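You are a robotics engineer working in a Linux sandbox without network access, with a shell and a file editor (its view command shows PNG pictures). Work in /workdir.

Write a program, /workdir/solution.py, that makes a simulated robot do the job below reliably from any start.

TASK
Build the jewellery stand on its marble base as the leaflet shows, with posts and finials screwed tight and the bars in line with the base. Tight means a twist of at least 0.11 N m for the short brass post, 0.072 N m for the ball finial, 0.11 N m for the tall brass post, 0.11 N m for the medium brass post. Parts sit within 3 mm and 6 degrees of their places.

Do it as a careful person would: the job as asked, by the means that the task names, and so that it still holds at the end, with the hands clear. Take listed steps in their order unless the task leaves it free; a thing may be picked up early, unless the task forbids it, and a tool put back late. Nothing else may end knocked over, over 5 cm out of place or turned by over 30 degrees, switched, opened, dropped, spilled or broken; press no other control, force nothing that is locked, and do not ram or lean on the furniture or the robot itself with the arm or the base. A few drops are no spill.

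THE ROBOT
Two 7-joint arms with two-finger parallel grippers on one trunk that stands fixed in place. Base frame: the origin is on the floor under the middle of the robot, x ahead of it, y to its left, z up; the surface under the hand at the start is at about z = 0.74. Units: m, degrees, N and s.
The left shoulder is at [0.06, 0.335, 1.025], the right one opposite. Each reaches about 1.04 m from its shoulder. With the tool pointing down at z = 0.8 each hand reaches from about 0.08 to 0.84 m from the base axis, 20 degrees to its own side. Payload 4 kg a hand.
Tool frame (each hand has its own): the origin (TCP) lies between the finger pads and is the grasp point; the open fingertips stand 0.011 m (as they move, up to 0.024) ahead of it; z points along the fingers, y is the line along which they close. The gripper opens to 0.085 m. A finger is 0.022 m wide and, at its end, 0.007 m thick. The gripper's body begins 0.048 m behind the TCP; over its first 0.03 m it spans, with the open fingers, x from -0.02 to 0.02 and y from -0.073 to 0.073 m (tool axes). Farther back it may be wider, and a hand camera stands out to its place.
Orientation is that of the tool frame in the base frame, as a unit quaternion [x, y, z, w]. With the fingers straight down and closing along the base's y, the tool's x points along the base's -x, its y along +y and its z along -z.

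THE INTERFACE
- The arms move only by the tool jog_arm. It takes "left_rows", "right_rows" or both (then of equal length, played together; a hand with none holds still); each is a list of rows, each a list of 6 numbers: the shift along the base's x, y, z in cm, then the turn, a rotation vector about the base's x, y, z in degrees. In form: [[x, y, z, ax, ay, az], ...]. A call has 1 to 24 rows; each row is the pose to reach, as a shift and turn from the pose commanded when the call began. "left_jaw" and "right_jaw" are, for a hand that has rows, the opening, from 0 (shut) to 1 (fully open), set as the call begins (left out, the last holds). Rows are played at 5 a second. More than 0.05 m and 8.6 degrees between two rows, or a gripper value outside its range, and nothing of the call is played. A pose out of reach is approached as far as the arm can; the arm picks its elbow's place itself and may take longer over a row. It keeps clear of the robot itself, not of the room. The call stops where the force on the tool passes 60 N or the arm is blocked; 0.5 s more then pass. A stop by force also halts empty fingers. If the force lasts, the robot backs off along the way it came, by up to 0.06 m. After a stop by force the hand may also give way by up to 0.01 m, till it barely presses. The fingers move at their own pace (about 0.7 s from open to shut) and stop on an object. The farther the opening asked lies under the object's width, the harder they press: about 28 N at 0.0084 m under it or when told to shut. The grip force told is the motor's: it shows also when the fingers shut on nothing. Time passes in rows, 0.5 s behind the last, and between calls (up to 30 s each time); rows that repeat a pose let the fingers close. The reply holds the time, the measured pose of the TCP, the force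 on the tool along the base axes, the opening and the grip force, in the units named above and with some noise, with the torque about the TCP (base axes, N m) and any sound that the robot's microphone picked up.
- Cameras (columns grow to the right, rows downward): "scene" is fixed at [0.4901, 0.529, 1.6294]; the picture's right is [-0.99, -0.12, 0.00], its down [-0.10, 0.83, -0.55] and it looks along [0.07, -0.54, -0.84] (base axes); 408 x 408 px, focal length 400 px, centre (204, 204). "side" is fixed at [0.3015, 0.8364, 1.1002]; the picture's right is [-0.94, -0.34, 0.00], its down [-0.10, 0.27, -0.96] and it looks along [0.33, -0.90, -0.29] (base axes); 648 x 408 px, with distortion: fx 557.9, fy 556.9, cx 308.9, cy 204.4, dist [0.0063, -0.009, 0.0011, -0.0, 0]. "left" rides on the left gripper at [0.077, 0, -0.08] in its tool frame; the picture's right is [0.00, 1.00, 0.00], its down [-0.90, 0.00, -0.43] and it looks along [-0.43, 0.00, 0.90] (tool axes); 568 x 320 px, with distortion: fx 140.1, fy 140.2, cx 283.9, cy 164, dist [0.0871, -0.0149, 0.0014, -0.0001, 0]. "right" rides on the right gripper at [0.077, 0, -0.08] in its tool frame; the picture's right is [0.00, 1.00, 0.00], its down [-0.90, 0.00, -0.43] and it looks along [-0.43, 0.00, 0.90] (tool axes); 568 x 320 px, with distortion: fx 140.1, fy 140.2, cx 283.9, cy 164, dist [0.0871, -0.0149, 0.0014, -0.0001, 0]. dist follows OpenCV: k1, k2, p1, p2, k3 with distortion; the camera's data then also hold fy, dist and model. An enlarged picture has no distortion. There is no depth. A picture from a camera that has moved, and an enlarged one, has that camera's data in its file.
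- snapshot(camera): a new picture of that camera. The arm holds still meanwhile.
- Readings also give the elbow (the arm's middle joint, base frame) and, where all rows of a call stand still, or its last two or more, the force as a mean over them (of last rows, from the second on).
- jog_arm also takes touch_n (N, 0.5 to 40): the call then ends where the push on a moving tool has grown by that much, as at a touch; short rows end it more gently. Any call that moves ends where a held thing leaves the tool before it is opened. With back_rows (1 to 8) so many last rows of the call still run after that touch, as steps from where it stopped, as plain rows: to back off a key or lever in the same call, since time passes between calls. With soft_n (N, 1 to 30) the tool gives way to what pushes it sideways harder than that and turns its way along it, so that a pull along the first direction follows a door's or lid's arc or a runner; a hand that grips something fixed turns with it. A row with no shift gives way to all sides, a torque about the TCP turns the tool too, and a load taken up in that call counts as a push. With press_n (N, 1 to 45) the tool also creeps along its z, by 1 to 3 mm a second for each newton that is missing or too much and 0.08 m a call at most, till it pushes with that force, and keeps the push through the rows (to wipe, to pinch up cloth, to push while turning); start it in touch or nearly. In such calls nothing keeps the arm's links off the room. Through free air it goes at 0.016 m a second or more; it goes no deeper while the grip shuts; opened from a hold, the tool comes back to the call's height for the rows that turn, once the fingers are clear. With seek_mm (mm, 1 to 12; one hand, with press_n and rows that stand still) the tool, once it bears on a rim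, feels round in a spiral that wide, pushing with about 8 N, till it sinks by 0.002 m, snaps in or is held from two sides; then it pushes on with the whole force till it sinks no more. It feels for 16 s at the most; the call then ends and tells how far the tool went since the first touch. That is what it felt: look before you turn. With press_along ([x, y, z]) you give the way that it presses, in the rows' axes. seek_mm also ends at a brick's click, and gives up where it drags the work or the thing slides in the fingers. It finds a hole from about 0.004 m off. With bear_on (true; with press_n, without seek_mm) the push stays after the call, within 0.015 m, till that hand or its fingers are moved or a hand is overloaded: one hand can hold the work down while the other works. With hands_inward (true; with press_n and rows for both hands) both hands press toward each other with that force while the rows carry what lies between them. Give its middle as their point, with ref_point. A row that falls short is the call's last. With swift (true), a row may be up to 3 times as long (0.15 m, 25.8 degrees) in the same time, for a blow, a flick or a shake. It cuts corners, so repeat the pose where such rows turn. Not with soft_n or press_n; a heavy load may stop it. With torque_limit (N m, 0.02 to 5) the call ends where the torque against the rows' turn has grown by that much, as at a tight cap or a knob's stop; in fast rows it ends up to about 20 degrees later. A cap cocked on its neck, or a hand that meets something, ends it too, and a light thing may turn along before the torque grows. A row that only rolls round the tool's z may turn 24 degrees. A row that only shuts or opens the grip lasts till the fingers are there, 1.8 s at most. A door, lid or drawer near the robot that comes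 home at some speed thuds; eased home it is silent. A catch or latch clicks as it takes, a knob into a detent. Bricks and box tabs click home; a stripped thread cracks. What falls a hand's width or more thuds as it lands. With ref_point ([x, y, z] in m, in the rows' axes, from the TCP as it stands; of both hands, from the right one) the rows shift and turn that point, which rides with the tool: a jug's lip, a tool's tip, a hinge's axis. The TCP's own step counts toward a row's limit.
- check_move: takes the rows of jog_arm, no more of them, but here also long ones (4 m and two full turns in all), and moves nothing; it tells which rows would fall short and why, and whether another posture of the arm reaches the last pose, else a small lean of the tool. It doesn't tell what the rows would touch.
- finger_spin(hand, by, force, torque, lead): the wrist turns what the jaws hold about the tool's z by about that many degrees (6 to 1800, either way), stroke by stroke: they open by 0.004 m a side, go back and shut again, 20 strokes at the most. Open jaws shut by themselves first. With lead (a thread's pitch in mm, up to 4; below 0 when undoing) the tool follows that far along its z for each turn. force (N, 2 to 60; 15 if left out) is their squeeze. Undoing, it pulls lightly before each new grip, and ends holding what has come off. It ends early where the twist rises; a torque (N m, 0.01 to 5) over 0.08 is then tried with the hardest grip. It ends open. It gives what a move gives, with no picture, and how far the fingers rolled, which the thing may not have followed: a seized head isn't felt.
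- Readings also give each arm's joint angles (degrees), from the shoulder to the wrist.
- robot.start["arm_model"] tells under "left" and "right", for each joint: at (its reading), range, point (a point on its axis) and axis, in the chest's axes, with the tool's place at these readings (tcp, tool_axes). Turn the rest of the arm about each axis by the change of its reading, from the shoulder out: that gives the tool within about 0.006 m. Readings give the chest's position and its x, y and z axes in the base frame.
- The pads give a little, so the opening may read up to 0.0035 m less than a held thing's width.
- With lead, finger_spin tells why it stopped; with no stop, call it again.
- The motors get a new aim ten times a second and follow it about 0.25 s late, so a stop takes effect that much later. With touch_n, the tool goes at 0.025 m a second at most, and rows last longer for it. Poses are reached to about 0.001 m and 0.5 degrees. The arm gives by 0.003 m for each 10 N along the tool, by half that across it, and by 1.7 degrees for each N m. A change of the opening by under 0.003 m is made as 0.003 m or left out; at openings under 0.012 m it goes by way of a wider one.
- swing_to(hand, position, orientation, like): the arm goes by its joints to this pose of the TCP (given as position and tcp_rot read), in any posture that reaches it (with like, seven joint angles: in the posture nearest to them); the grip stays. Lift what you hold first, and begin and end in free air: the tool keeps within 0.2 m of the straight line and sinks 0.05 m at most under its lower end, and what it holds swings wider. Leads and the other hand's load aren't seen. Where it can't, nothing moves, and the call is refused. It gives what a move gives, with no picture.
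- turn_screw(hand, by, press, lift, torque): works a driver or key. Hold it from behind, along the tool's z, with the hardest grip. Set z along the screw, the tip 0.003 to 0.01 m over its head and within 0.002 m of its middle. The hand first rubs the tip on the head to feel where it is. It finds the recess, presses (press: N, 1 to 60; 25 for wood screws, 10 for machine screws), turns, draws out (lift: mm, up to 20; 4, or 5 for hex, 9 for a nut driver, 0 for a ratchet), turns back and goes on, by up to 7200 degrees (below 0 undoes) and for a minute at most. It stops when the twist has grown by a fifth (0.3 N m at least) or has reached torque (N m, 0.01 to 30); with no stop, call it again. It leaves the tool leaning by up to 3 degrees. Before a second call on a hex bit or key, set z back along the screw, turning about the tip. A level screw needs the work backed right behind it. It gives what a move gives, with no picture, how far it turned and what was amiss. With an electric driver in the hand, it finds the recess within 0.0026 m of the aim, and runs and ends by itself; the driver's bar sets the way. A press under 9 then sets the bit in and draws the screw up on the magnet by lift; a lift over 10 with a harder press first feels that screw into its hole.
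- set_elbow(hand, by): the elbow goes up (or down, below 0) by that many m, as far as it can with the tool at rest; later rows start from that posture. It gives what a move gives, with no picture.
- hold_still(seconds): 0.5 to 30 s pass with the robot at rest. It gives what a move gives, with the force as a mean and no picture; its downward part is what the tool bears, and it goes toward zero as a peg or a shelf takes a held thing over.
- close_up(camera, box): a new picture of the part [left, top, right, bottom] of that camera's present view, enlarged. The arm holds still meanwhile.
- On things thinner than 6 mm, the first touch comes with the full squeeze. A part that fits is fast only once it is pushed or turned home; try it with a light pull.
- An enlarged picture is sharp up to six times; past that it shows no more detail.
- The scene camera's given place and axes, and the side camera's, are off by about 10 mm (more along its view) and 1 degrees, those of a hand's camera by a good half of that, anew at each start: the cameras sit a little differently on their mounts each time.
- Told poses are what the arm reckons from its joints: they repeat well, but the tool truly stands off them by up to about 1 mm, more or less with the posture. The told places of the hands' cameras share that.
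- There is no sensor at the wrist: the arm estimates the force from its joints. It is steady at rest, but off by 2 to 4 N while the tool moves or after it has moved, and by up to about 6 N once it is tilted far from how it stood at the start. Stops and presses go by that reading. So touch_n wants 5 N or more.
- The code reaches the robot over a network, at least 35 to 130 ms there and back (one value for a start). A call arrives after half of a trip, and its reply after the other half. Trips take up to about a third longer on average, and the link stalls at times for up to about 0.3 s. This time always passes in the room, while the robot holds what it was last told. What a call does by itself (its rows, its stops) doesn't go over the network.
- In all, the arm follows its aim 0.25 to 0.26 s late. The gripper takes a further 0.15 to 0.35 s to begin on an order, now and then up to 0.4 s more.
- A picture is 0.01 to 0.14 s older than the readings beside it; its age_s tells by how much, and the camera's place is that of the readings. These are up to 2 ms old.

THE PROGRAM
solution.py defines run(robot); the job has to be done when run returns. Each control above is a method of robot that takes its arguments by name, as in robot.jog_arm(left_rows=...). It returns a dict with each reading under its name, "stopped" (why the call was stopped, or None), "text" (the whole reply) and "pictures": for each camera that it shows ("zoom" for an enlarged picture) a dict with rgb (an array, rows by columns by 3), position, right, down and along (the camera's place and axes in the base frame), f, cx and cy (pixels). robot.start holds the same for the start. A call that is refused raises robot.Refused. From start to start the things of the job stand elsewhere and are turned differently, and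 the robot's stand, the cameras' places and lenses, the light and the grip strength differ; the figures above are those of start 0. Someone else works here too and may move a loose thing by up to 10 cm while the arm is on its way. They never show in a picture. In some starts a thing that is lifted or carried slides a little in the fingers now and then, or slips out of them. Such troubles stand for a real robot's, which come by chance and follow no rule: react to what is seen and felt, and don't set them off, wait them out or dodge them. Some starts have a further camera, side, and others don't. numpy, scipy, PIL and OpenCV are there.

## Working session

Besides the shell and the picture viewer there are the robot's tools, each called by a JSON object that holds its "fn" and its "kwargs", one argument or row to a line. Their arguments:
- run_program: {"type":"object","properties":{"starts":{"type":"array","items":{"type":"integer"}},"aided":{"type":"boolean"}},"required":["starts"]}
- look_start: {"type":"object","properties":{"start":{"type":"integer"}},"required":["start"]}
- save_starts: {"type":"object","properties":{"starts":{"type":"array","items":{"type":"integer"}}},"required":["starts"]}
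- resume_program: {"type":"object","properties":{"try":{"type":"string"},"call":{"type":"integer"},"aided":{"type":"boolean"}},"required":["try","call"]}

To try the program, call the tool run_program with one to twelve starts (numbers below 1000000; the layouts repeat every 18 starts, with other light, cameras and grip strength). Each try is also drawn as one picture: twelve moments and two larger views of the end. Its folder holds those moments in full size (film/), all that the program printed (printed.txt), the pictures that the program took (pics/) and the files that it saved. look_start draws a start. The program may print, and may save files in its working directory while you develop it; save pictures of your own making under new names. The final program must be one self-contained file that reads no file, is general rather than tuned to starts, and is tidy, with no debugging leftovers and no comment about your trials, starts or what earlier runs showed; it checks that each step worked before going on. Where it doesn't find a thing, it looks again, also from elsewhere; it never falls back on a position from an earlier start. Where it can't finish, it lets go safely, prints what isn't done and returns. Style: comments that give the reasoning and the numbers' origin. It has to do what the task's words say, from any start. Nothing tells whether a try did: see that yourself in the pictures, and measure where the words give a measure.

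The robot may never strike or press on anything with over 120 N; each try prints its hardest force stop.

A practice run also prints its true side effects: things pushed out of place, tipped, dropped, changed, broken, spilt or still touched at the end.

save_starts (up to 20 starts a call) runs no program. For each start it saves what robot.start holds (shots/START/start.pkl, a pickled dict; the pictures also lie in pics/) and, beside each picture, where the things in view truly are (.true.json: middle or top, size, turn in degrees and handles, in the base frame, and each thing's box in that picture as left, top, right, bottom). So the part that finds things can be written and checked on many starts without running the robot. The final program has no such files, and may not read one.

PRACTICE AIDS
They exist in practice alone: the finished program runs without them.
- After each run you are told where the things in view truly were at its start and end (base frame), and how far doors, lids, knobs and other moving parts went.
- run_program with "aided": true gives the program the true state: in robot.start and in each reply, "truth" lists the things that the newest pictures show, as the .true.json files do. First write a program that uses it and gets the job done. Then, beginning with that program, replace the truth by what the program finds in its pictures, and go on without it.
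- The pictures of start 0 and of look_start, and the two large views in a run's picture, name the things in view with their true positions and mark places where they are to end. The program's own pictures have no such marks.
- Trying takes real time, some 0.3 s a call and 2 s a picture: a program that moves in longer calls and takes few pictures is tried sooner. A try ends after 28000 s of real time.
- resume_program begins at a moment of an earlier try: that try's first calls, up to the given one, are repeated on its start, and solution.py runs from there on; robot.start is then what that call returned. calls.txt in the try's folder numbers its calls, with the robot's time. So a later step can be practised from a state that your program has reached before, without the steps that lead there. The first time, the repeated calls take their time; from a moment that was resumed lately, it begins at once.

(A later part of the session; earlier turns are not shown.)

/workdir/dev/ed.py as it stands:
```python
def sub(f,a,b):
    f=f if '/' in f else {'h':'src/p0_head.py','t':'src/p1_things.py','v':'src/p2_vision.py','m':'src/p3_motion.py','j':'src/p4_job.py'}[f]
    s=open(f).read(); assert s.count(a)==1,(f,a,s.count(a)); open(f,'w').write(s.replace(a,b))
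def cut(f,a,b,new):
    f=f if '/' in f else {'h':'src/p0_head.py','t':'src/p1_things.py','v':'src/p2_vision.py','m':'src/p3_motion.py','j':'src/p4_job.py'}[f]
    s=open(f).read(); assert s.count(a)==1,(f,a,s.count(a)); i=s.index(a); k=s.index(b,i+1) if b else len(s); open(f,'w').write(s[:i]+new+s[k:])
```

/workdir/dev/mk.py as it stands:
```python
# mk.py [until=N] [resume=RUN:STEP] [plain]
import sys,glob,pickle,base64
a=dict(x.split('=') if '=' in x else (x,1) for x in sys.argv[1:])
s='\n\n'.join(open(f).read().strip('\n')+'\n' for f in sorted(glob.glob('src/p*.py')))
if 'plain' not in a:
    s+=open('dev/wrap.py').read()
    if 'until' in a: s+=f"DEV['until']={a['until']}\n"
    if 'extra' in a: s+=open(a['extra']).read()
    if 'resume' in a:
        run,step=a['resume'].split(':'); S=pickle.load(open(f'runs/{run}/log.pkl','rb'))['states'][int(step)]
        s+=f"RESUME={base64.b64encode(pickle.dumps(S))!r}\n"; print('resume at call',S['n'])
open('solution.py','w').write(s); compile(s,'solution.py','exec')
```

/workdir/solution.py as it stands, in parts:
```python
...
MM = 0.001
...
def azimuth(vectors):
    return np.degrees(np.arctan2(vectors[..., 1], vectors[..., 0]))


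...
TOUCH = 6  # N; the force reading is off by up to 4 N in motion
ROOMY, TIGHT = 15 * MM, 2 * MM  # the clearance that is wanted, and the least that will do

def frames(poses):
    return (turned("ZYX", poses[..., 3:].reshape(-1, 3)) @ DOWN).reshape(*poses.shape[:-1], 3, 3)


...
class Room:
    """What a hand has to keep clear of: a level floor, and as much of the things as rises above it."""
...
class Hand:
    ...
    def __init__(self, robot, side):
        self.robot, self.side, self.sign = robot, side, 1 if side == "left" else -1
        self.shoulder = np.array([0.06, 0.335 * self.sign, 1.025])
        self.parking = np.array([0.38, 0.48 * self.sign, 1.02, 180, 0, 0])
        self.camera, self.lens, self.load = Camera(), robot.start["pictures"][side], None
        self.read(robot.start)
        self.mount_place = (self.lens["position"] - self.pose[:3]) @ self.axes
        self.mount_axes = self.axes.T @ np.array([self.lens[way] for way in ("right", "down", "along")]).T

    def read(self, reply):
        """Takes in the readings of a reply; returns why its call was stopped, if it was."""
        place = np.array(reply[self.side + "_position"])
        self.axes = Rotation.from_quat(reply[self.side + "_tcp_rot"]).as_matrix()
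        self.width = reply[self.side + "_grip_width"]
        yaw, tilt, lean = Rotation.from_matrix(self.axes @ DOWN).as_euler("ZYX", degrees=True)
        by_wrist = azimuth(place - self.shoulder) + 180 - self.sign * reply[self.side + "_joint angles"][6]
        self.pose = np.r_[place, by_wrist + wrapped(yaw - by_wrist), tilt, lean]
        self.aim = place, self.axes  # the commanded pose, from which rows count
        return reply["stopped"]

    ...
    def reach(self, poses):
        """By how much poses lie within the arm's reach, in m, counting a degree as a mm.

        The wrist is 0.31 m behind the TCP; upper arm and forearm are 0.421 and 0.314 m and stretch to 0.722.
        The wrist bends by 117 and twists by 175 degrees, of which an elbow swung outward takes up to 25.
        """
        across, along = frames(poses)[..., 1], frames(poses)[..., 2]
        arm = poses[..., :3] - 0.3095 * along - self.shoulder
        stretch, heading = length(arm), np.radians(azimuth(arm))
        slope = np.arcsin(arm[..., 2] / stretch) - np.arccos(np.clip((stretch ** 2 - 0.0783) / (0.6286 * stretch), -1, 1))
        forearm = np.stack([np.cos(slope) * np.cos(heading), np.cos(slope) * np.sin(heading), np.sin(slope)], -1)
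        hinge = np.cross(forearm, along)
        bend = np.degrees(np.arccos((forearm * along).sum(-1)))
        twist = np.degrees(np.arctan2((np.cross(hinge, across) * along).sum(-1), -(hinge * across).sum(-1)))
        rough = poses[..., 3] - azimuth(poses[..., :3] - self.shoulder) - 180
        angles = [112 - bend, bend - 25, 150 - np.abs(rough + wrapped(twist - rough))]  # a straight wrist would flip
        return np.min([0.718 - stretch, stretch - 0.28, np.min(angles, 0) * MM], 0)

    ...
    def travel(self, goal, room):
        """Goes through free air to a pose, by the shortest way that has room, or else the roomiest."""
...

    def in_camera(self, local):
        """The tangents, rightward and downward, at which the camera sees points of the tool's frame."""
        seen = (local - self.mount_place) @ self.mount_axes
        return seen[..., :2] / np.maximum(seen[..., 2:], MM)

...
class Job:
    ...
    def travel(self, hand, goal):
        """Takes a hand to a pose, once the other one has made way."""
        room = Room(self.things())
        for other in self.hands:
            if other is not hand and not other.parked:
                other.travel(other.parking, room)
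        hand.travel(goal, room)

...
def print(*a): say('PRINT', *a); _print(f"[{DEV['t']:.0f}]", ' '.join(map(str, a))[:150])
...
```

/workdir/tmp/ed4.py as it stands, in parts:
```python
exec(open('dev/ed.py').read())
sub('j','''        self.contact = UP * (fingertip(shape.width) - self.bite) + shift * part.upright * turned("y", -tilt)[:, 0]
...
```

```bash
cd /workdir && cat > tmp/ed5.py <<'E'
exec(open('dev/ed.py').read())
sub('m','''        self.parking = np.array([0.38, 0.48 * self.sign, 1.02, 180, 0, 0])
''','''        self.parking = np.array([0.46, 0.5 * self.sign, 1.02, 180, 0, 0])
''')
sub('m','''        by_wrist = azimuth(place - self.shoulder) + 180 - self.sign * reply[self.side + "_joint angles"][6]
''','''        self.joints = reply[self.side + "_joint angles"]
        by_wrist = azimuth(place - self.shoulder) + 180 - self.sign * self.joints[6]
''')
sub('m','''        The wrist bends by 117 and twists by 175 degrees, of which an elbow swung outward takes up to 25.
''','''        The wrist bends by 117 and twists by 175 degrees, of which an elbow swung outward takes up to 25.
        It stays 0.25 m before the shoulders, so that the arm keeps off the trunk.
''')
sub('m',"return np.min([0.718 - stretch, stretch - 0.28, np.min(angles, 0) * MM], 0)","return np.min([0.718 - stretch, arm[..., 0] - 0.25, np.min(angles, 0) * MM], 0)")
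sub('m','''    def in_camera(self''','''    def right_shoulder(self, room):
        """With its upper arm leaning backward (joint 2 below zero), an arm cannot reach across; this swings it round."""
        if self.joints[1] < 0:
            self.travel(self.parking, room)
            self.read(self.robot.swing_to(hand=self.side, position=self.parking[:3].tolist(), like=ELBOW_UP,
                                          orientation=Rotation.from_matrix(frames(self.parking)).as_quat().tolist()))

    def in_camera(self''')
sub('m','''ROOMY, TIGHT =''','''ELBOW_UP = [-22, 22, 0, 80, 0, 78, 22]  # an arm's joints at its parking place, by the arm model
ROOMY, TIGHT =''')
E
python tmp/ed5.py; cat > dev/e13.py <<'E'
def run(robot):
    job=Job(robot); room=Room([])
    for h in job.hands:
        print(h.side,h.pose,h.joints); h.travel(h.parking,room); print(h.pose,h.joints)
        if h.joints[1]<0:
            for k in range(3):
                try: h.right_shoulder(room); print('swung',h.pose,h.joints); break
                except robot.Refused as e:
                    print('refused',e); r=robot.set_elbow(hand=h.side,by=.3); h.read(r); print(h.joints,r[h.side+'_elbow'])
E
python dev/mk.py plain && cat dev/e13.py >> solution.py
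```

```text
(no output)
```

{"fn": "run_program", "kwargs": {
  "starts": [16],
  "aided": true
}}

```text
start 16: the program ran to its end; ended at 19 s after 5 calls; force stops 0; side effects: none; picture: runs/026_start16/film.png
truly, at the start (base frame, m): brass collar middle [0.57, 0.4, 0.75], turned -90.0 degrees; walnut bar middle [0.558, -0.22, 0.761], turned -90.0 degrees; brass collar middle [0.57, 0.34, 0.75], turned -90.0 degrees; walnut bar middle [0.605, -0.22, 0.761], turned -90.0 degrees; brass collar middle [0.57, 0.28, 0.75], turned -90.0 degrees; walnut bar middle [0.652, -0.22, 0.761], turned -90.0 degrees; ring cone middle [0.704, -0.28, 0.773], turned -90.0 degrees; ring cone middle [0.704, -0.16, 0.773], turned -90.0 degrees; ring cone middle [0.703, -0.237, 0.773], turned -115.0 degrees; trinket pot middle [0.775, -0.265, 0.758], turned -90.0 degrees; trinket pot lid middle [0.775, -0.175, 0.758], turned -90.0 degrees; short brass post middle [0.735, 0.34, 0.785], turned -90.0 degrees; ball finial middle [0.65, 0.4, 0.757], turned -90.0 degrees; tall brass post middle [0.735, 0.28, 0.82], turned -90.0 degrees; ball finial middle [0.65, 0.34, 0.757], turned -90.0 degrees; medium brass post middle [0.735, 0.4, 0.803], turned -90.0 degrees
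truly, at the end (base frame, m): brass collar middle [0.57, 0.4, 0.75], turned -90.0 degrees; walnut bar middle [0.558, -0.22, 0.761], turned -90.0 degrees; brass collar middle [0.57, 0.34, 0.75], turned -90.0 degrees; walnut bar middle [0.605, -0.22, 0.761], turned -90.0 degrees; brass collar middle [0.57, 0.28, 0.75], turned -90.0 degrees; walnut bar middle [0.652, -0.22, 0.761], turned -90.0 degrees; ring cone middle [0.704, -0.28, 0.773], turned -90.0 degrees; ring cone middle [0.704, -0.16, 0.773], turned -90.0 degrees; ring cone middle [0.703, -0.237, 0.773], turned -115.0 degrees; trinket pot middle [0.775, -0.265, 0.758], turned -90.0 degrees; trinket pot lid middle [0.775, -0.175, 0.758], turned -90.0 degrees; short brass post middle [0.735, 0.34, 0.785], turned -90.0 degrees; ball finial middle [0.65, 0.4, 0.757], turned -90.0 degrees; tall brass post middle [0.735, 0.28, 0.82], turned -90.0 degrees; ball finial middle [0.65, 0.34, 0.757], turned -90.0 degrees; medium brass post middle [0.735, 0.4, 0.803], turned -90.0 degrees
left [0.4566     0.2947     1.0735     0.11459152 0.         0.        ] [132.5, -44.4, 78.1, 89.1, 43.9, 99.0, 129.5]
[4.60700000e-01 4.99400000e-01 1.02030000e+00 1.79885523e+02
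 1.14705883e-01 1.14476930e-01] [118.1, -25.3, 126.3, 90.0, 20.7, 75.2, 5.6]
swung [ 4.60100000e-01  5.00100000e-01  1.01980000e+00  1.80114477e+02
  1.14705883e-01 -1.14476930e-01] [-27.7, 18.9, -6.4, 88.7, 2.2, 72.5, 20.9]
right [ 4.3960e-01 -1.3450e-01  1.0738e+00  3.6000e+02  0.0000e+00  0.0000e+00] [0.6, 20.0, -38.3, 81.4, 12.4, 82.8, 141.2]
[ 4.60000000e-01 -4.99900000e-01  1.01980000e+00  1.79885294e+02
  1.14476700e-01 -1.14706112e-01] [-19.9, 18.5, 4.7, 89.0, -1.7, 72.5, 24.8]
```

```bash
cd /workdir; wc src/*; cat src/p0_head.py src/p1_things.py
```

```text
   48   166  1283 src/p0_head.py
  147   899  6872 src/p1_things.py
  437  3128 24074 src/p2_vision.py
  283  2110 16566 src/p3_motion.py
  652  4403 36042 src/p4_job.py
 1567 10706 84837 total
"""Builds the jewellery stand with two arms and their hand cameras."""
from contextlib import suppress
from functools import partial
from itertools import product

import cv2
import numpy as np
from scipy import ndimage
from scipy.spatial import ConvexHull
from scipy.spatial.transform import Rotation

MM = 0.001
UP = np.array([0.0, 0.0, 1.0])
DOWN = np.diag([-1.0, 1.0, -1.0])  # the tool's axes with the fingers straight down
TABLE = 0.74
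CHANCE = np.random.default_rng(0)


class Trouble(Exception):
    """A step did not work; the message says what was seen or felt."""


def turned(axes, degrees):
    return Rotation.from_euler(axes, degrees, degrees=True).as_matrix()


def length(vectors):
    return np.linalg.norm(vectors, axis=-1)


def unit(vectors):
    return vectors / length(vectors)[..., None]


def azimuth(vectors):
    return np.degrees(np.arctan2(vectors[..., 1], vectors[..., 0]))


def wrapped(degrees, period=360):
    return (degrees + period / 2) % period - period / 2


def grid(centre, half, step):
    """Points over a level rectangle; rows run along x and columns along y."""
    x, y = (middle + np.arange(-reach, reach + step / 2, step) for middle, reach in zip(centre, half))
    return np.stack(np.broadcast_arrays(x[:, None], y, centre[2]), -1)


# ---------------------------------------------------------------------------------------------
# The things. Their sizes are those of the kit, in mm; their places come from the pictures alone.
# ---------------------------------------------------------------------------------------------

def lathe(*profile, y=0):
    """The corners of a round, convex piece with these (radius, height) pairs."""
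    around = turned("z", np.arange(0, 360, 11.25)[:, None])[:, :, 0]
    return np.vstack([radius * around + [0, y, height] for radius, height in profile]) * MM


def block(x, y, z):
    """The corners of a box with these (from, to) pairs."""
    return np.array(list(product(x, y, z))) * MM


def edge_points(hull):
    """Points along the creases of a convex hull, at most 4 mm apart."""
    for face, neighbours, plane in zip(hull.simplices, hull.neighbors, hull.equations):
        for corner, neighbour in enumerate(neighbours):
            if plane[:3] @ hull.equations[neighbour, :3] < 0.999:
                a, b = hull.points[np.delete(face, corner)]
                yield np.linspace(a, b, int(length(b - a) / (4 * MM)) + 2)


class Shape:
    """A form of convex pieces, with its origin in the middle of its underside and z up.

    trim: pieces of another colour than the rest.  lying: its tilts at rest on its side.
    width: where it is gripped.  tips: the least height of the fingertips over its underside.
    waist: the least height of the pads' point of contact.  bite: that point's way from the tips.
    balance: where along its axis it is gripped when it lies.  thread: its turns, of 1 mm each.
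    """

    def __init__(self, *pieces, trim=(), lying=(), width=0, tips=2, waist=0, bite=14, balance=13, thread=0):
        self.pieces, self.trim, self.lying, self.thread = pieces, trim, lying, thread
        self.width, self.tips, self.waist, self.bite, self.balance = np.array([width, tips, waist, bite, balance]) * MM
        hulls = [ConvexHull(piece) for piece in (*pieces, *trim)]
        self.planes = [np.unique(hull.equations.round(6), axis=0) for hull in hulls]
        points = np.vstack([run for hull in hulls for run in edge_points(hull)])
        self.cloud = points[np.unique((points / (4 * MM)).round(), axis=0, return_index=True)[1]]
        self.corners = np.vstack([*pieces, *trim])
        self.low, self.high = self.corners.min(0), self.corners.max(0)
        self.middle, self.height = (self.low + self.high) / 2, self.high[2]

    def gap(self, points, pieces=None):
        """How far points lie outside the form, or its first few pieces; below zero inside."""
        return np.min([(points @ planes[:, :3].T + planes[:, 3]).max(-1) for planes in self.planes[:pieces]], 0)


def post_shape(shaft):
    """A shaft with a spigot on top, for the bar and the finial."""
    return Shape(lathe((8, 0), (8, shaft - 1), (7, shaft)), lathe((3, shaft), (3, shaft + 20), (2, shaft + 21)),
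                 lying=(90,), width=16, waist=shaft - 12, balance=shaft / 2, thread=3)


def tray_shape(x, y):
    """Only a tray's rim can be in the way; it stands 11 mm over the table."""
    return Shape(*(block((side * x, side * (x - 3)), (-y, y), (0, 11)) for side in (-1, 1)),
                 *(block((-x, x), (side * y, side * (y - 3)), (0, 11)) for side in (-1, 1)))


BALL = [(11 * np.sin(angle), 13 - 11 * np.cos(angle)) for angle in np.linspace(0.5, 3.1, 12)]
COLLAR = Shape(lathe((16, 0), (16, 8.5), (14.5, 10)), width=32)
POSTS = {"short": post_shape(60), "tall": post_shape(130), "medium": post_shape(95)}  # from left to right
BAR = Shape(block((-9, 9), (-49, 49), (0, 14)), trim=[lathe((3, 14), (3, 20), y=y) for y in (-43, 43)], width=18)
FINIAL = Shape(lathe(*BALL), lathe((8, 0), (8, 5)), lying=(76.6,), width=22, waist=13, bite=6, thread=6)
CONE = Shape(lathe((13, 0), (13, 18), (3.5, 55), (2, 56)), lying=(104.4,), width=26, tips=2.5)
POT = Shape(lathe((24, 0), (24, 26)), lying=(90,), width=48, tips=10)
LID = Shape(lathe((23.5, 6), (23.5, 10)), lathe((19, 0), (19, 6)), trim=[lathe((7, 10), (7, 26))], width=14, tips=12)
LID_PLUG = 6 * MM
STUD = Shape(lathe((3, 0.5), (3, 16), (2, 17)))
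TRAY_PIN = Shape(lathe((2.5, 0), (2.5, 7)))  # posts and finials come standing on these
PEG = Shape(lathe((3, 0), (3, 13), (2, 14)))
RING = Shape(lathe((28.5, 0), (28.5, 7)))
SPIGOT = 21 * MM
SPIGOT_END = Shape(lathe((3, 0), (3, 6), (2, 7)))  # what shows of a post above its bar
MARBLE = Shape(block((-70, 70), (-135, 135), (-20, 0)))
TRAYS = {"blue": tray_shape(125, 95), "dark": tray_shape(150, 95)}
# The leaflet is an A3 board that leans back by 30 degrees on a wedge.
LEAFLET = Shape(np.vstack([block((0, 150), (-210, 210), (0,)), block((150,), (-210, 210), (260,))]))

# On the marble, from its middle (x away from the robot, y to the left), from left to right.
STUDS = np.array([[39, 107.5, 0], [39, 0, 0], [39, -107.5, 0]]) * MM
PEGS = np.array([[-39, 105.4, 0], [-39, 58.1, 0], [-39, 10.8, 0]]) * MM
RING_PLACE = np.array([-39, -80.5, 0]) * MM
TRAY_FLOOR, TRAY_RAILS, MARBLE_TOP = TABLE + np.array([5, 11, 20]) * MM


class Thing:
    """A shape at a place: foot is the middle of its underside, turn holds its axes."""

    def __init__(self, name, shape, colour, foot=None, turn=np.eye(3)):
        self.name, self.shape, self.colour, self.foot, self.turn = name, shape, colour, foot, turn

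    def at(self, foot, turn):
        return Thing(self.name, self.shape, self.colour, foot, turn)

    def copy(self):
        return self.at(self.foot, self.turn)

    def is_like(self, other):
        return self.shape is other.shape and self.colour == other.colour

    def placed(self, points):
        return points @ self.turn.T + self.foot

    def gap(self, points):
        return self.shape.gap((points - self.foot) @ self.turn)

    @property
    def middle(self):
        return self.placed(self.shape.middle)

    @property
    def cloud(self):
        return self.placed(self.shape.cloud)

    @property
    def bottom(self):
        return self.placed(self.shape.corners)[:, 2].min()

    @property
    def top(self):
        return self.placed(self.shape.corners)[:, 2].max()

    @property
    def upright(self):
        return self.turn[2, 2] > 0.9

    @property
    def yaw(self):
        return azimuth(self.turn[:, 1]) - 90

    def resting(self, turn, point):
        """The thing turned so, with its point of balance over a point and its bottom level with that."""
        thing = self.at(point - turn[:, 2] * self.shape.balance, turn)
        return thing.at(thing.foot + UP * (point[2] - thing.bottom), turn)

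    @property
    def ground(self):
        """The point under its point of balance, level with its bottom."""
        return np.r_[self.placed(UP * self.shape.balance)[:2], self.bottom]

    def hulls(self):
        return [self.placed(piece) for piece in (*self.shape.pieces, *self.shape.trim)]
```

```bash
cd /workdir; cat src/p2_vision.py
```

```text
# ---------------------------------------------------------------------------------------------
# Seeing
# ---------------------------------------------------------------------------------------------

# Typical tones of the materials (see tones), taken against the white of the marble.
PALETTE = {
    "brass": [(1.15, 0.32, -1.0), (0.7, 0.22, -1.0), (0.35, 0.14, -1.6), (0.6, 0.2, 0.0)],
    "walnut": [(0.6, -0.04, -0.9)],
    "pink": [(0.3, -0.28, -0.6), (0.15, -0.16, 0.1)],
    "teal": [(-1.05, 0.5, -1.1), (-0.65, 0.33, -1.1)],
    "cream": [(0.27, 0.06, -0.3), (0.2, 0.05, 0.2)],
    "table": [(-0.03, 0.12, -0.3), (-0.03, 0.12, -1.0)],
    "white": [(0.0, 0.0, 0.0), (0.03, 0.0, -0.7)],
    "dark": [(-0.05, -0.02, -1.35)],
    "blue": [(-0.58, -0.09, -0.9)],
}
TONE_WEIGHTS = np.float32([1, 2.5, 0.2])  # the green axis spreads least, brightness goes with the light
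CONFIRMED = 0.5  # a thing is there if edges show along this share of its outline


def tones(rgb):
    """Red against blue, green against both, and brightness, as logarithms: shade barely moves the first two."""
    red, green, blue = np.moveaxis(np.log(cv2.GaussianBlur(rgb.astype(np.float32), (0, 0), 0.8) + 8), 2, 0)
    return np.dstack([red - blue, green - (red + blue) / 2, (red + green + blue) / 3])


class Camera:
    """What calibrate() learns of a hand's camera."""

    def __init__(self):
        self.offset = np.zeros(7)  # shift and turn on its mount, in its own axes; the arm's error in height
        self.white = np.float32([0, 0, 5.3])  # the marble's tones


class View:
    """An enlarged picture; blinds are the convex pieces of the hand that are in it."""

    def __init__(self, camera, picture, blinds=()):
        self.camera, self.rgb, self.blinds = camera, picture["rgb"], blinds
        self.told_place = np.array(picture["position"])
        told_axes = np.array([picture["right"], picture["down"], picture["along"]]).T
        self.told_axes = Rotation.from_matrix(told_axes).as_matrix()
        self.focal = picture["f"]
        self.centre = np.array([picture["cx"], picture["cy"]]) - 0.5  # OpenCV counts from a pixel's middle
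        self.correct(camera.offset)

    def correct(self, offset):
        self.place = self.told_place + self.told_axes @ offset[:3] + UP * offset[6]
        self.axes = self.told_axes @ Rotation.from_rotvec(offset[3:6]).as_matrix()

    def tones(self):
        return tones(self.rgb) - self.camera.white

    def materials(self):
        """For each material, the picture of where it shows."""
        seen = self.tones()
        far = np.array([np.min([length((seen - np.float32(tone)) * TONE_WEIGHTS) for tone in typical], 0)
                        for typical in PALETTE.values()])
        return {name: far.argmin(0) == index for index, name in enumerate(PALETTE)}

    def pixels(self, points):
        local = (points - self.place) @ self.axes
        return local[..., :2] / np.maximum(local[..., 2:], 5 * MM) * self.focal + self.centre

    def on_level(self, pixels, height):
        rays = (pixels - self.centre) / self.focal @ self.axes[:, :2].T + self.axes[:, 2]
        return self.place + rays * (height - self.place[2]) / rays[..., 2:]

    def sample(self, image, points):
        """The image laid out on a level grid of points."""
        rows, columns = np.array(points.shape[:2]) - 1
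        corners = np.array([[0, 0], [columns, 0], [0, rows], [columns, rows]])
        local = (points[corners[:, 1], corners[:, 0]] - self.place) @ self.axes
        steps = np.array([(local[1] - local[0]) / columns, (local[2] - local[0]) / rows, local[0]]).T
        lens = np.array([[self.focal, 0, self.centre[0]], [0, self.focal, self.centre[1]], [0, 0, 1]])
        flat = cv2.warpPerspective(image, lens @ steps, (columns + 1, rows + 1),
                                   flags=cv2.INTER_LINEAR | cv2.WARP_INVERSE_MAP)
        flat[(points - self.place) @ self.axes[:, 2] < 0] = 0
        return flat

    def cover(self, hulls):
        """The picture of where convex pieces show."""
        mask = np.zeros(self.rgb.shape[:2], np.uint8)
        for hull in hulls:
            cv2.fillConvexPoly(mask, cv2.convexHull(self.pixels(hull).round().astype(np.int32)), 1)
        return mask

    def hidden(self, hulls=()):
        """The picture of what the hand and other pieces hide, with a margin."""
        return cv2.dilate(self.cover([*self.blinds, *hulls]), np.ones((7, 7), np.uint8))


def shares(views, images, points):
    """The mean over the views of their images, on a level grid; the last channel tells where there is a view."""
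    total = sum(view.sample(image, points) for view, image in zip(views, images))
    return total / np.maximum(total[..., -1:], 0.9)


def with_seen(view, layers):
    """Layers of a view stacked with the mask of what it sees, for shares()."""
    return np.dstack([*layers, np.ones(view.rgb.shape[:2])]).astype(np.float32) * (1 - view.hidden())[..., None]


def best_rectangle(inside, outside, points, half):
    """The middle and turn of the rectangle that best holds one map and is ringed by another, and its score (0 to 2)."""
    step = points[1, 0, 0] - points[0, 0, 0]
    kernel = grid((0, 0, 0), [step * np.ceil((np.hypot(*half) + 0.015) / step)] * 2, step)
    found = []
    for yaw in range(-40, 41):
        beyond = (np.abs(kernel @ turned("z", yaw))[..., :2] - half).max(-1)
        bands = [(beyond <= 0) & (beyond > -0.03), (beyond > 0) & (beyond < 0.015)]
        score = sum(cv2.filter2D(image, -1, band / band.sum(), borderType=cv2.BORDER_CONSTANT)
                    for image, band in zip((inside, outside), bands))
        best = np.unravel_index(score.argmax(), score.shape)
        found.append((points[best], turned("z", yaw), score[best]))
    return max(found, key=lambda rectangle: rectangle[2])


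def find_marble(views):
    """The marble is the pale, colourless rectangle; the table's own tone stands in for a white balance."""
    images = []
    for view in views:
        seen = view.tones()
        table = np.median(seen[(seen[..., 1] > 0.05) & (seen[..., 2] > -1)], 0)
        redder, greener, brighter = np.moveaxis(seen - table, 2, 0)
        images.append(with_seen(view, [(np.abs(redder) < 0.25) & (greener < -0.07) & (brighter > -0.4)]))
    points = grid((0.6, 0, MARBLE_TOP), (0.3, 0.45), 2 * MM)
    pale = shares(views, images, points)[..., 0]
    foot, turn, score = best_rectangle(pale, 1 - pale, points, MARBLE.high[:2])
    return Thing("marble", MARBLE, "white", foot, turn) if score > 1.35 else None


def find_fixtures(views, marble):
    """The trays and the leaflet, which the hands have to keep clear of."""
    names = ["blue", "dark", "white", "table"]
    images = [with_seen(view, [materials[name] for name in names])
              for view in views for materials in [view.materials()]]
    points = grid((0.66, 0, TRAY_FLOOR), (0.34, 0.65), 2 * MM)
    blue, dark, white, table, seen = np.moveaxis(shares(views, images, points), 2, 0)
    found = []
    for name, share in (("blue", blue), ("dark", dark)):
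        middle, turn, score = best_rectangle(share, table, points, TRAYS[name].high[:2])
        if score > 1.1:
            found.append(Thing("tray", TRAYS[name], name, np.r_[middle[:2], TABLE], turn))
    # Of the leaflet, which stands behind the rest, the front edge and the ends show against the table.
    behind = (points[..., 0] > marble.foot[0] + 0.1) * seen
    for tray in found:
        behind *= (np.abs((points - tray.foot) @ tray.turn)[..., :2] > tray.shape.high[:2] + 5 * MM).any(-1)
    middle, turn, score = best_rectangle((1 - table) * behind, table * behind, points, (0.03, LEAFLET.high[1]))
    if score > 0.9:
        found.append(Thing("leaflet", LEAFLET, "white", np.r_[(middle - 0.03 * turn[:, 0])[:2], TABLE], turn))
        fit(found[-1], views, shifts([10 * MM, 0, 0], [0, 10 * MM, 0]) + turns(0.05 * UP), found[:-1], (15, 8, 4, 2))
    return found


def match_veins(views, marble, step, reach):
    """Rows of (view, other view, pixel in one, pixel in the other) that show the same bit of the marble's veins."""
    half = 16
    local = grid((0, 0, 0), (0.09, 0.155), step)
    points = marble.placed(local)
    maps = []
    for view in views:
        top = view.sample(view.tones() + 9, points) - 9
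        usable = (np.abs(local[..., :2]) < MARBLE.high[:2] - 4 * MM).all(-1) & (top[..., 2] > -1.1)
        usable &= np.abs(top[..., :2]).max(-1) < 0.3  # the brass pins stand off the plane
        veins = cv2.GaussianBlur(top[..., 2], (0, 0), 1.2) - cv2.GaussianBlur(top[..., 2], (0, 0), 6)
        maps.append((veins, ndimage.minimum_filter(usable, 2 * half + 3, mode="constant")))
    matches = []
    for a, (veins, usable) in enumerate(maps):
        corners = cv2.goodFeaturesToTrack(veins, 25, 0.05, half, mask=usable.astype(np.uint8), blockSize=15)
        corners = [] if corners is None else corners[:, 0, ::-1].astype(int)
        for (row, column), (b, (other, also_usable)) in product(corners, enumerate(maps)):
            patch = veins[row - half:row + half + 1, column - half:column + half + 1]
            top, left = max(row - half - reach, 0), max(column - half - reach, 0)
            window = other[top:row + half + reach + 1, left:column + half + reach + 1]
            score = cv2.matchTemplate(window, patch, cv2.TM_CCOEFF_NORMED)
            i, j = np.unravel_index(score.argmax(), score.shape)
            there = (top + i + half, left + j + half)
            peaked = score[i, j] > 0.8 and 0 < i < score.shape[0] - 1 and 0 < j < score.shape[1] - 1
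            if a != b and peaked and also_usable[there]:
                finer = [(p - r) / (2 * (p + r - 2 * q)) for p, q, r in (score[i - 1:i + 2, j], score[i, j - 1:j + 2])]
                point = points[there] + marble.turn[:, :2] @ finer * step
                matches.append((a, b, *views[a].pixels(points[row, column]), *views[b].pixels(point)))
    return np.array(matches)


def likeliest(amounts, slopes, gaps, weights, widths):
    """The amounts, each expected within 1 of zero, that best close the gaps left by the present ones.

    slopes tell how much each amount closes each gap; gaps that stay wider than their widths lose their weight.
    """
    gaps = gaps + slopes @ amounts
    for _ in range(10):
        weighted = slopes.T * weights / (1 + ((gaps - slopes @ amounts) / widths) ** 2)
        amounts = np.linalg.solve(weighted @ slopes + np.eye(len(amounts)), weighted @ gaps)
    return amounts, np.abs(gaps - slopes @ amounts)


def calibrate(camera, views, marble):
    """Sets the camera's offset so that views from all round agree on the veins; returns whether they then do."""
    def apart(amounts):
        errors, gaps = amounts * spread, np.zeros((len(matches), 3))
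        for index, (view, of_arm) in enumerate(zip(views, errors[7:].reshape(-1, 6))):
            view.correct(errors[:7] + np.r_[of_arm, 0])
            first, second = matches[:, 0] == index, matches[:, 1] == index
            gaps[first] += view.on_level(matches[first, 2:4], MARBLE_TOP)
            gaps[second] -= view.on_level(matches[second, 4:6], MARBLE_TOP)
        return gaps[:, :2].ravel()

    # The camera is off by some 6 mm and 0.01 rad on its mount, and the arm by up to 1 mm anew in each posture.
    spread = np.r_[np.repeat([6 * MM, 0.01], 3), MM, np.tile(np.repeat([0.5 * MM, 0.0015], 3), len(views))]
    amounts = np.zeros(len(spread))
    for step, reach in ((0.8 * MM, 30), (0.4 * MM, 8)):
        matches = match_veins(views, marble, step, reach)
        if len(matches) < 100:
            return False
        gaps = apart(amounts)
        slopes = np.array([gaps - apart(amounts + way) for way in np.eye(len(amounts))]).T
        amounts, _ = likeliest(amounts, slopes, gaps, (0.3 * MM) ** -2, step * reach / 12)
        misses = np.abs(apart(amounts))
    points = grid(marble.foot, (0.05, 0.11), 2 * MM)
    seen = np.vstack([view.sample(tones(view.rgb), points) for view in views])
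    camera.offset, camera.white = (amounts * spread)[:7], np.median(seen[seen[..., 2] > 4.2], 0)
    return np.median(misses) < 0.3 * MM


def outline(view, thing, hidden):
    """Points on the thing's outline that the view shows, with the outline's outward normals in the picture."""
    points, normals = [], []
    for piece in map(thing.placed, thing.shape.pieces):
        pixels = view.pixels(piece)
        ring = cv2.convexHull(pixels.astype(np.float32), returnPoints=False)[:, 0]
        ring = np.r_[ring, ring[0]]
        sides = np.diff(pixels[ring], axis=0)
        way = np.r_[0, np.cumsum(length(sides))]
        at = np.arange(0.5, way[-1], max(2.5, way[-1] / 200))
        points.append(np.array([np.interp(at, way, values) for values in piece[ring].T]).T)
        normals.append(unit(sides[np.searchsorted(way, at) - 1, ::-1] * [1, -1]))
    points, normals = np.vstack(points), np.vstack(normals)
    blocked = np.pad((hidden | view.cover(thing.hulls()))[3:-3, 3:-3], 3, constant_values=1)
    column, row = np.clip(view.pixels(points) + 2.5 * normals, 0, np.array(blocked.shape[::-1]) - 1).round().astype(int).T
    shown = blocked[row, column] == 0
    return points[shown], normals[shown]


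def find_edges(seen, pixels, normals, colour, reach):
    """How far out along each normal the colour gives way to what lies beyond it; NaN where it does not.

    seen holds the tones and the plain colours of the picture.
    """
    if not len(pixels):
        return np.zeros(0)
    steps = np.arange(-2 * reach - 8, 2 * reach + 9) / 2
    lines = (pixels[:, None] + normals[:, None] * steps[:, None]).astype(np.float32)
    profile, plain = (cv2.remap(image, lines[..., 0], lines[..., 1], cv2.INTER_CUBIC, borderMode=cv2.BORDER_REPLICATE)
                      for image in seen)
    profile = profile[..., :2] * TONE_WEIGHTS[:2]
    beyond = profile[:, -4:].mean(1, keepdims=True)
    toward = np.float32(PALETTE[colour][0][:2]) * TONE_WEIGHTS[:2] - beyond
    contrast = length(toward) + 1e-6
    # Part of the contrast counts in full: brass mirrors what is round it and so is dull at its sides.
    inside = np.clip(((profile - beyond) * toward).sum(-1) / contrast / np.minimum(0.8 * contrast, 0.45), 0, 1)
    rise = ndimage.correlate1d(inside, np.r_[1:7, 0, -6:0] / 21, axis=1, mode="nearest")
    rough = steps[(rise * np.exp(-0.25 * (steps / reach) ** 2)).argmax(1)]
    # Blur carries a bright colour outward, so the edge itself is the steepest step close by.
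    slope = length(ndimage.correlate1d(plain, [1, 1, 0, -1, -1], axis=1, mode="nearest"))
    fine = steps[(slope * np.exp(-((steps + 0.5 - rough[:, None]) / 3) ** 2)).argmax(1)]
    return np.where((rise.max(1) > 0.3) & (contrast[:, 0] > 0.15), fine, np.nan)


def shifts(*ways):
    return [np.r_[way, 0, 0, 0] for way in ways]


def turns(*ways):
    return [np.r_[0, 0, 0, way] for way in ways]


def fit(thing, views, freedom, others=(), reaches=(5, 3, 1.5, 1)):
    """Moves the thing till its outline lies on the edges in the views.

    freedom lists the ways in which it may move (shifts, and turns about its middle), each as large
    as its likely error; reaches are the search widths of the rounds, in mm. Each view may also be
    shifted, as the arm errs by up to 1 mm, and may show edges a little too far out or in.
    Returns for each view how many points of the outline it confirms, and how many it shows.
    """
    start, freedom = thing.copy(), np.array(freedom)
    amounts, seen = np.zeros(len(freedom) + 3 * len(views)), []
    for view in views:
        far = length(thing.middle - view.place)
        # No edge is to be expected behind a nearer thing, or before one of the same colour.
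        masks = [hull for other in others if length(other.middle - view.place) < far or other.colour == thing.colour
                 for hull in other.hulls()]
        depth = max((thing.middle - view.place) @ view.axes[:, 2], 0.05)
        seen.append(((view.tones(), np.float32(view.rgb)), view.hidden(masks), view.focal * MM / depth, 0.2 + 2 * far))
    for reach in reaches:
        slopes, gaps, noise, owner = [], [], [], []
        for index, (view, (image, hidden, scale, view_error)) in enumerate(zip(views, seen)):  # scale: pixels for a mm
            points, normals = outline(view, thing, hidden)
            pixels, ways = view.pixels(points), freedom[:, None, :3] + np.cross(freedom[:, None, 3:], points - thing.middle)
            own = np.zeros((len(points), len(views), 3))
            own[:, index] = np.c_[normals * view_error, np.full(len(points), 0.15)]
            own = own.reshape(-1, 3 * len(views))
            slopes.append(np.c_[((view.pixels(points + ways / 100) - pixels) * normals).sum(-1).T * 100 / scale, own])
            pixels += normals * scale * (own @ amounts[len(freedom):])[:, None]
            gaps.append(find_edges(image, pixels, normals, thing.colour, 2 + round(reach * scale)) / scale)
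            noise += [0.15 + 0.6 / scale] * len(points)
            owner += [index] * len(points)
        shown, found = np.bincount(owner, minlength=len(views)), np.isfinite(np.concatenate(gaps))
        slopes, gaps, noise, owner = (each[found] for each in (np.vstack(slopes), np.concatenate(gaps), np.array(noise), np.int_(owner)))
        # Neighbouring points err alike, so a view counts as 30 of them at the most.
        amounts, misses = likeliest(amounts, slopes, gaps, np.minimum(30 / shown[owner], 1) / noise ** 2, np.maximum(noise, reach / 4))
        change = amounts[:len(freedom)] @ freedom
        thing.turn = Rotation.from_rotvec(change[3:]).as_matrix() @ start.turn
        thing.foot = start.middle + change[:3] - thing.turn @ thing.shape.middle
    return np.bincount(owner[misses < 2 * noise], minlength=len(views)), shown


def floor_under(point, bases):
    """The level at this point: that of the marble, of a tray's floor or of the table."""
    for base in bases:
        if base.shape is not LEAFLET and (np.abs((point - base.foot) @ base.turn) < base.shape.high)[:2].all():
            return MARBLE_TOP if base.shape is MARBLE else TRAY_FLOOR
    return TABLE


def loose_ways(thing):
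    """The ways in which a thing can move on a level floor and show it."""
    return shifts([4 * MM, 0, 0], [0, 4 * MM, 0]) + turns(0.2 * UP) * (thing.shape is BAR or not thing.upright)


def leaning_ways(thing):
    """The ways in which a thing can differ from that if it rests on something: a fallen one may also lean."""
    return shifts(4 * MM * UP) + turns(0.15 * thing.turn[:, 1]) * (not thing.upright)


def share(confirmed, shown):
    return confirmed.sum() / max(shown.sum(), 30)


def fit_at_rest(thing, views, others, bases):
    """Fits a loose thing, then sets it on what bears it, unless it clearly leans. Returns the share of its outline that shows."""
    level = thing.copy()
    leaning = share(*fit(thing, views, loose_ways(thing) + leaning_ways(thing), others))
    floors = np.array([floor_under(thing.middle, bases)] + [TRAY_RAILS] * (thing.shape is BAR))
    level = level.resting(turned("z", thing.yaw - level.yaw) @ level.turn,
                          np.r_[thing.ground[:2], floors[np.abs(floors - thing.bottom).argmin()]])
    resting = share(*fit(level, views, loose_ways(level), others, (2, 1, 1)))
    if thing.upright or resting > leaning - 0.1:
        thing.foot, thing.turn = level.foot, level.turn
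        return resting
    return leaning


def refine(thing, views, others, loose):
    """The thing as close views show it, with the counts of fit().

    What does not fit well is sought farther off and, if it is loose, leaning and in its other poses of rest.
    """
    def guesses():
        yield thing.copy(), shifts(0.7 * MM * UP), (3, 2, 1, 1)
        yield thing.copy(), shifts(0.7 * MM * UP), (6, 4, 2, 1)
        if loose:
            yield thing.copy(), leaning_ways(thing), (6, 4, 2, 1)
            for turn in rest_turns(thing.shape, 30):
                yield thing.resting(turned("z", thing.yaw) @ turn, thing.ground), shifts(MM * UP), (6, 4, 2, 1)

    best = None
    for guess, ways, reaches in guesses():
        counts = fit(guess, views, loose_ways(guess) + ways, others, reaches)
        if not best or share(*counts) > share(*best[1:]) + 0.03:
            best = guess, *counts
        if share(*best[1:]) > 0.92:
            break
    return best


def rest_turns(shape, step):
    """The turns in which a part can rest, this many degrees apart."""
    upright = [(yaw, 0) for yaw in (np.arange(-90, 90, step / 1.5) if shape is BAR else [0])]
    return turned("ZY", upright + list(product(range(0, 360, step), shape.lying)))


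def likely_places(part, space, points, steps):
    """Rows of (score, thing) where a part may be, standing and lying.

    space holds the share of its colour at levels over a grid of points; a part is where its own
    space is full of that colour and the shell round it is not.
    """
    def mean(cells, offsets):
        x, y, z = (offsets / steps).round().astype(int).T
        offsets = (x * space.shape[1] + y) * space.shape[2] + z.clip(0, space.shape[2] - 1)
        return sum(space.take(cells * space.shape[2] + offset, mode="clip") for offset in offsets) / len(offsets)

    shape, choose = part.shape, np.random.default_rng(0).permutation
    spans = (np.arange(-half, half, 3 * MM) for half in (shape.high - shape.low) / 2 + 9 * MM)
    probes = np.stack(np.meshgrid(*spans), -1).reshape(-1, 3)
    gap = shape.gap(probes + shape.middle, len(shape.pieces))
    cells = np.flatnonzero(space.max(2) > 0.5)
    poses = list(product(rest_turns(shape, 15), (TRAY_FLOOR, MARBLE_TOP)))
    heights = [floor - TABLE - ((shape.corners - shape.middle) @ turn[2]).min() for turn, floor in poses]
    best, chosen = np.zeros((2, 2, points[..., 0].size))
    for index, ((turn, floor), height) in enumerate(zip(poses, heights)):
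        offsets, lies = probes @ turn.T + UP * height, int(turn[2, 2] < 0.9)
        shell = (gap > 3 * MM) & (gap < 7 * MM) & (offsets[:, 2] > floor - TABLE + 2 * MM)
        kept = cells[mean(cells, UP[None] * height) > 0.1]
        scores = mean(kept, choose(offsets[gap < -MM])[:150]) - mean(kept, choose(offsets[shell])[:250])
        scores *= 0.8 if lies else 1  # of its many turns one always fits by chance
        better = scores > best[lies, kept]
        best[lies, kept[better]], chosen[lies, kept[better]] = scores[better], index
    best, chosen = (each.reshape(2, *points.shape[:2]) for each in (best, chosen.astype(int)))
    for lies, *cell in np.argwhere((best > 0.2) & (best == ndimage.maximum_filter(best, (1, 9, 9)))):
        index = chosen[lies][tuple(cell)]
        turn = poses[index][0]
        yield best[lies][tuple(cell)], part.at(points[tuple(cell)] + UP * heights[index] - turn @ shape.middle, turn)


def find_parts(views, parts, others, bases):
    """Things like these parts that show in the views, leaving out what the others account for."""
    steps, offers = np.array([2, 2, 4]) * MM, []
    points = grid((0.62, 0, TABLE), (0.32, 0.65), steps[0])
    materials = [view.materials() for view in views]
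    for colour in sorted({part.colour for part in parts}):
        kinds = {part.shape: part for part in parts if part.colour == colour}
        images = [with_seen(view, [shown[colour]]) for view, shown in zip(views, materials)]
        heights = np.arange(0, max(shape.height for shape in kinds) + 0.035, steps[2])
        space = np.dstack([shares(views, images, points + UP * height)[..., 0].copy() for height in heights])
        offers += [offer for part in kinds.values() for offer in likely_places(part, space, points, steps)]
    found = []
    for _, thing in sorted(offers, key=lambda offer: -offer[0]):
        def is_free():
            return all(other.gap(thing.middle) > 4 * MM for other in [*others, *found])

        wanted = sum(map(thing.is_like, found)) < sum(map(thing.is_like, parts))
        if wanted and is_free() and fit_at_rest(thing, views, [*others, *found], bases) > CONFIRMED and is_free():
            found.append(thing)
    return found
```

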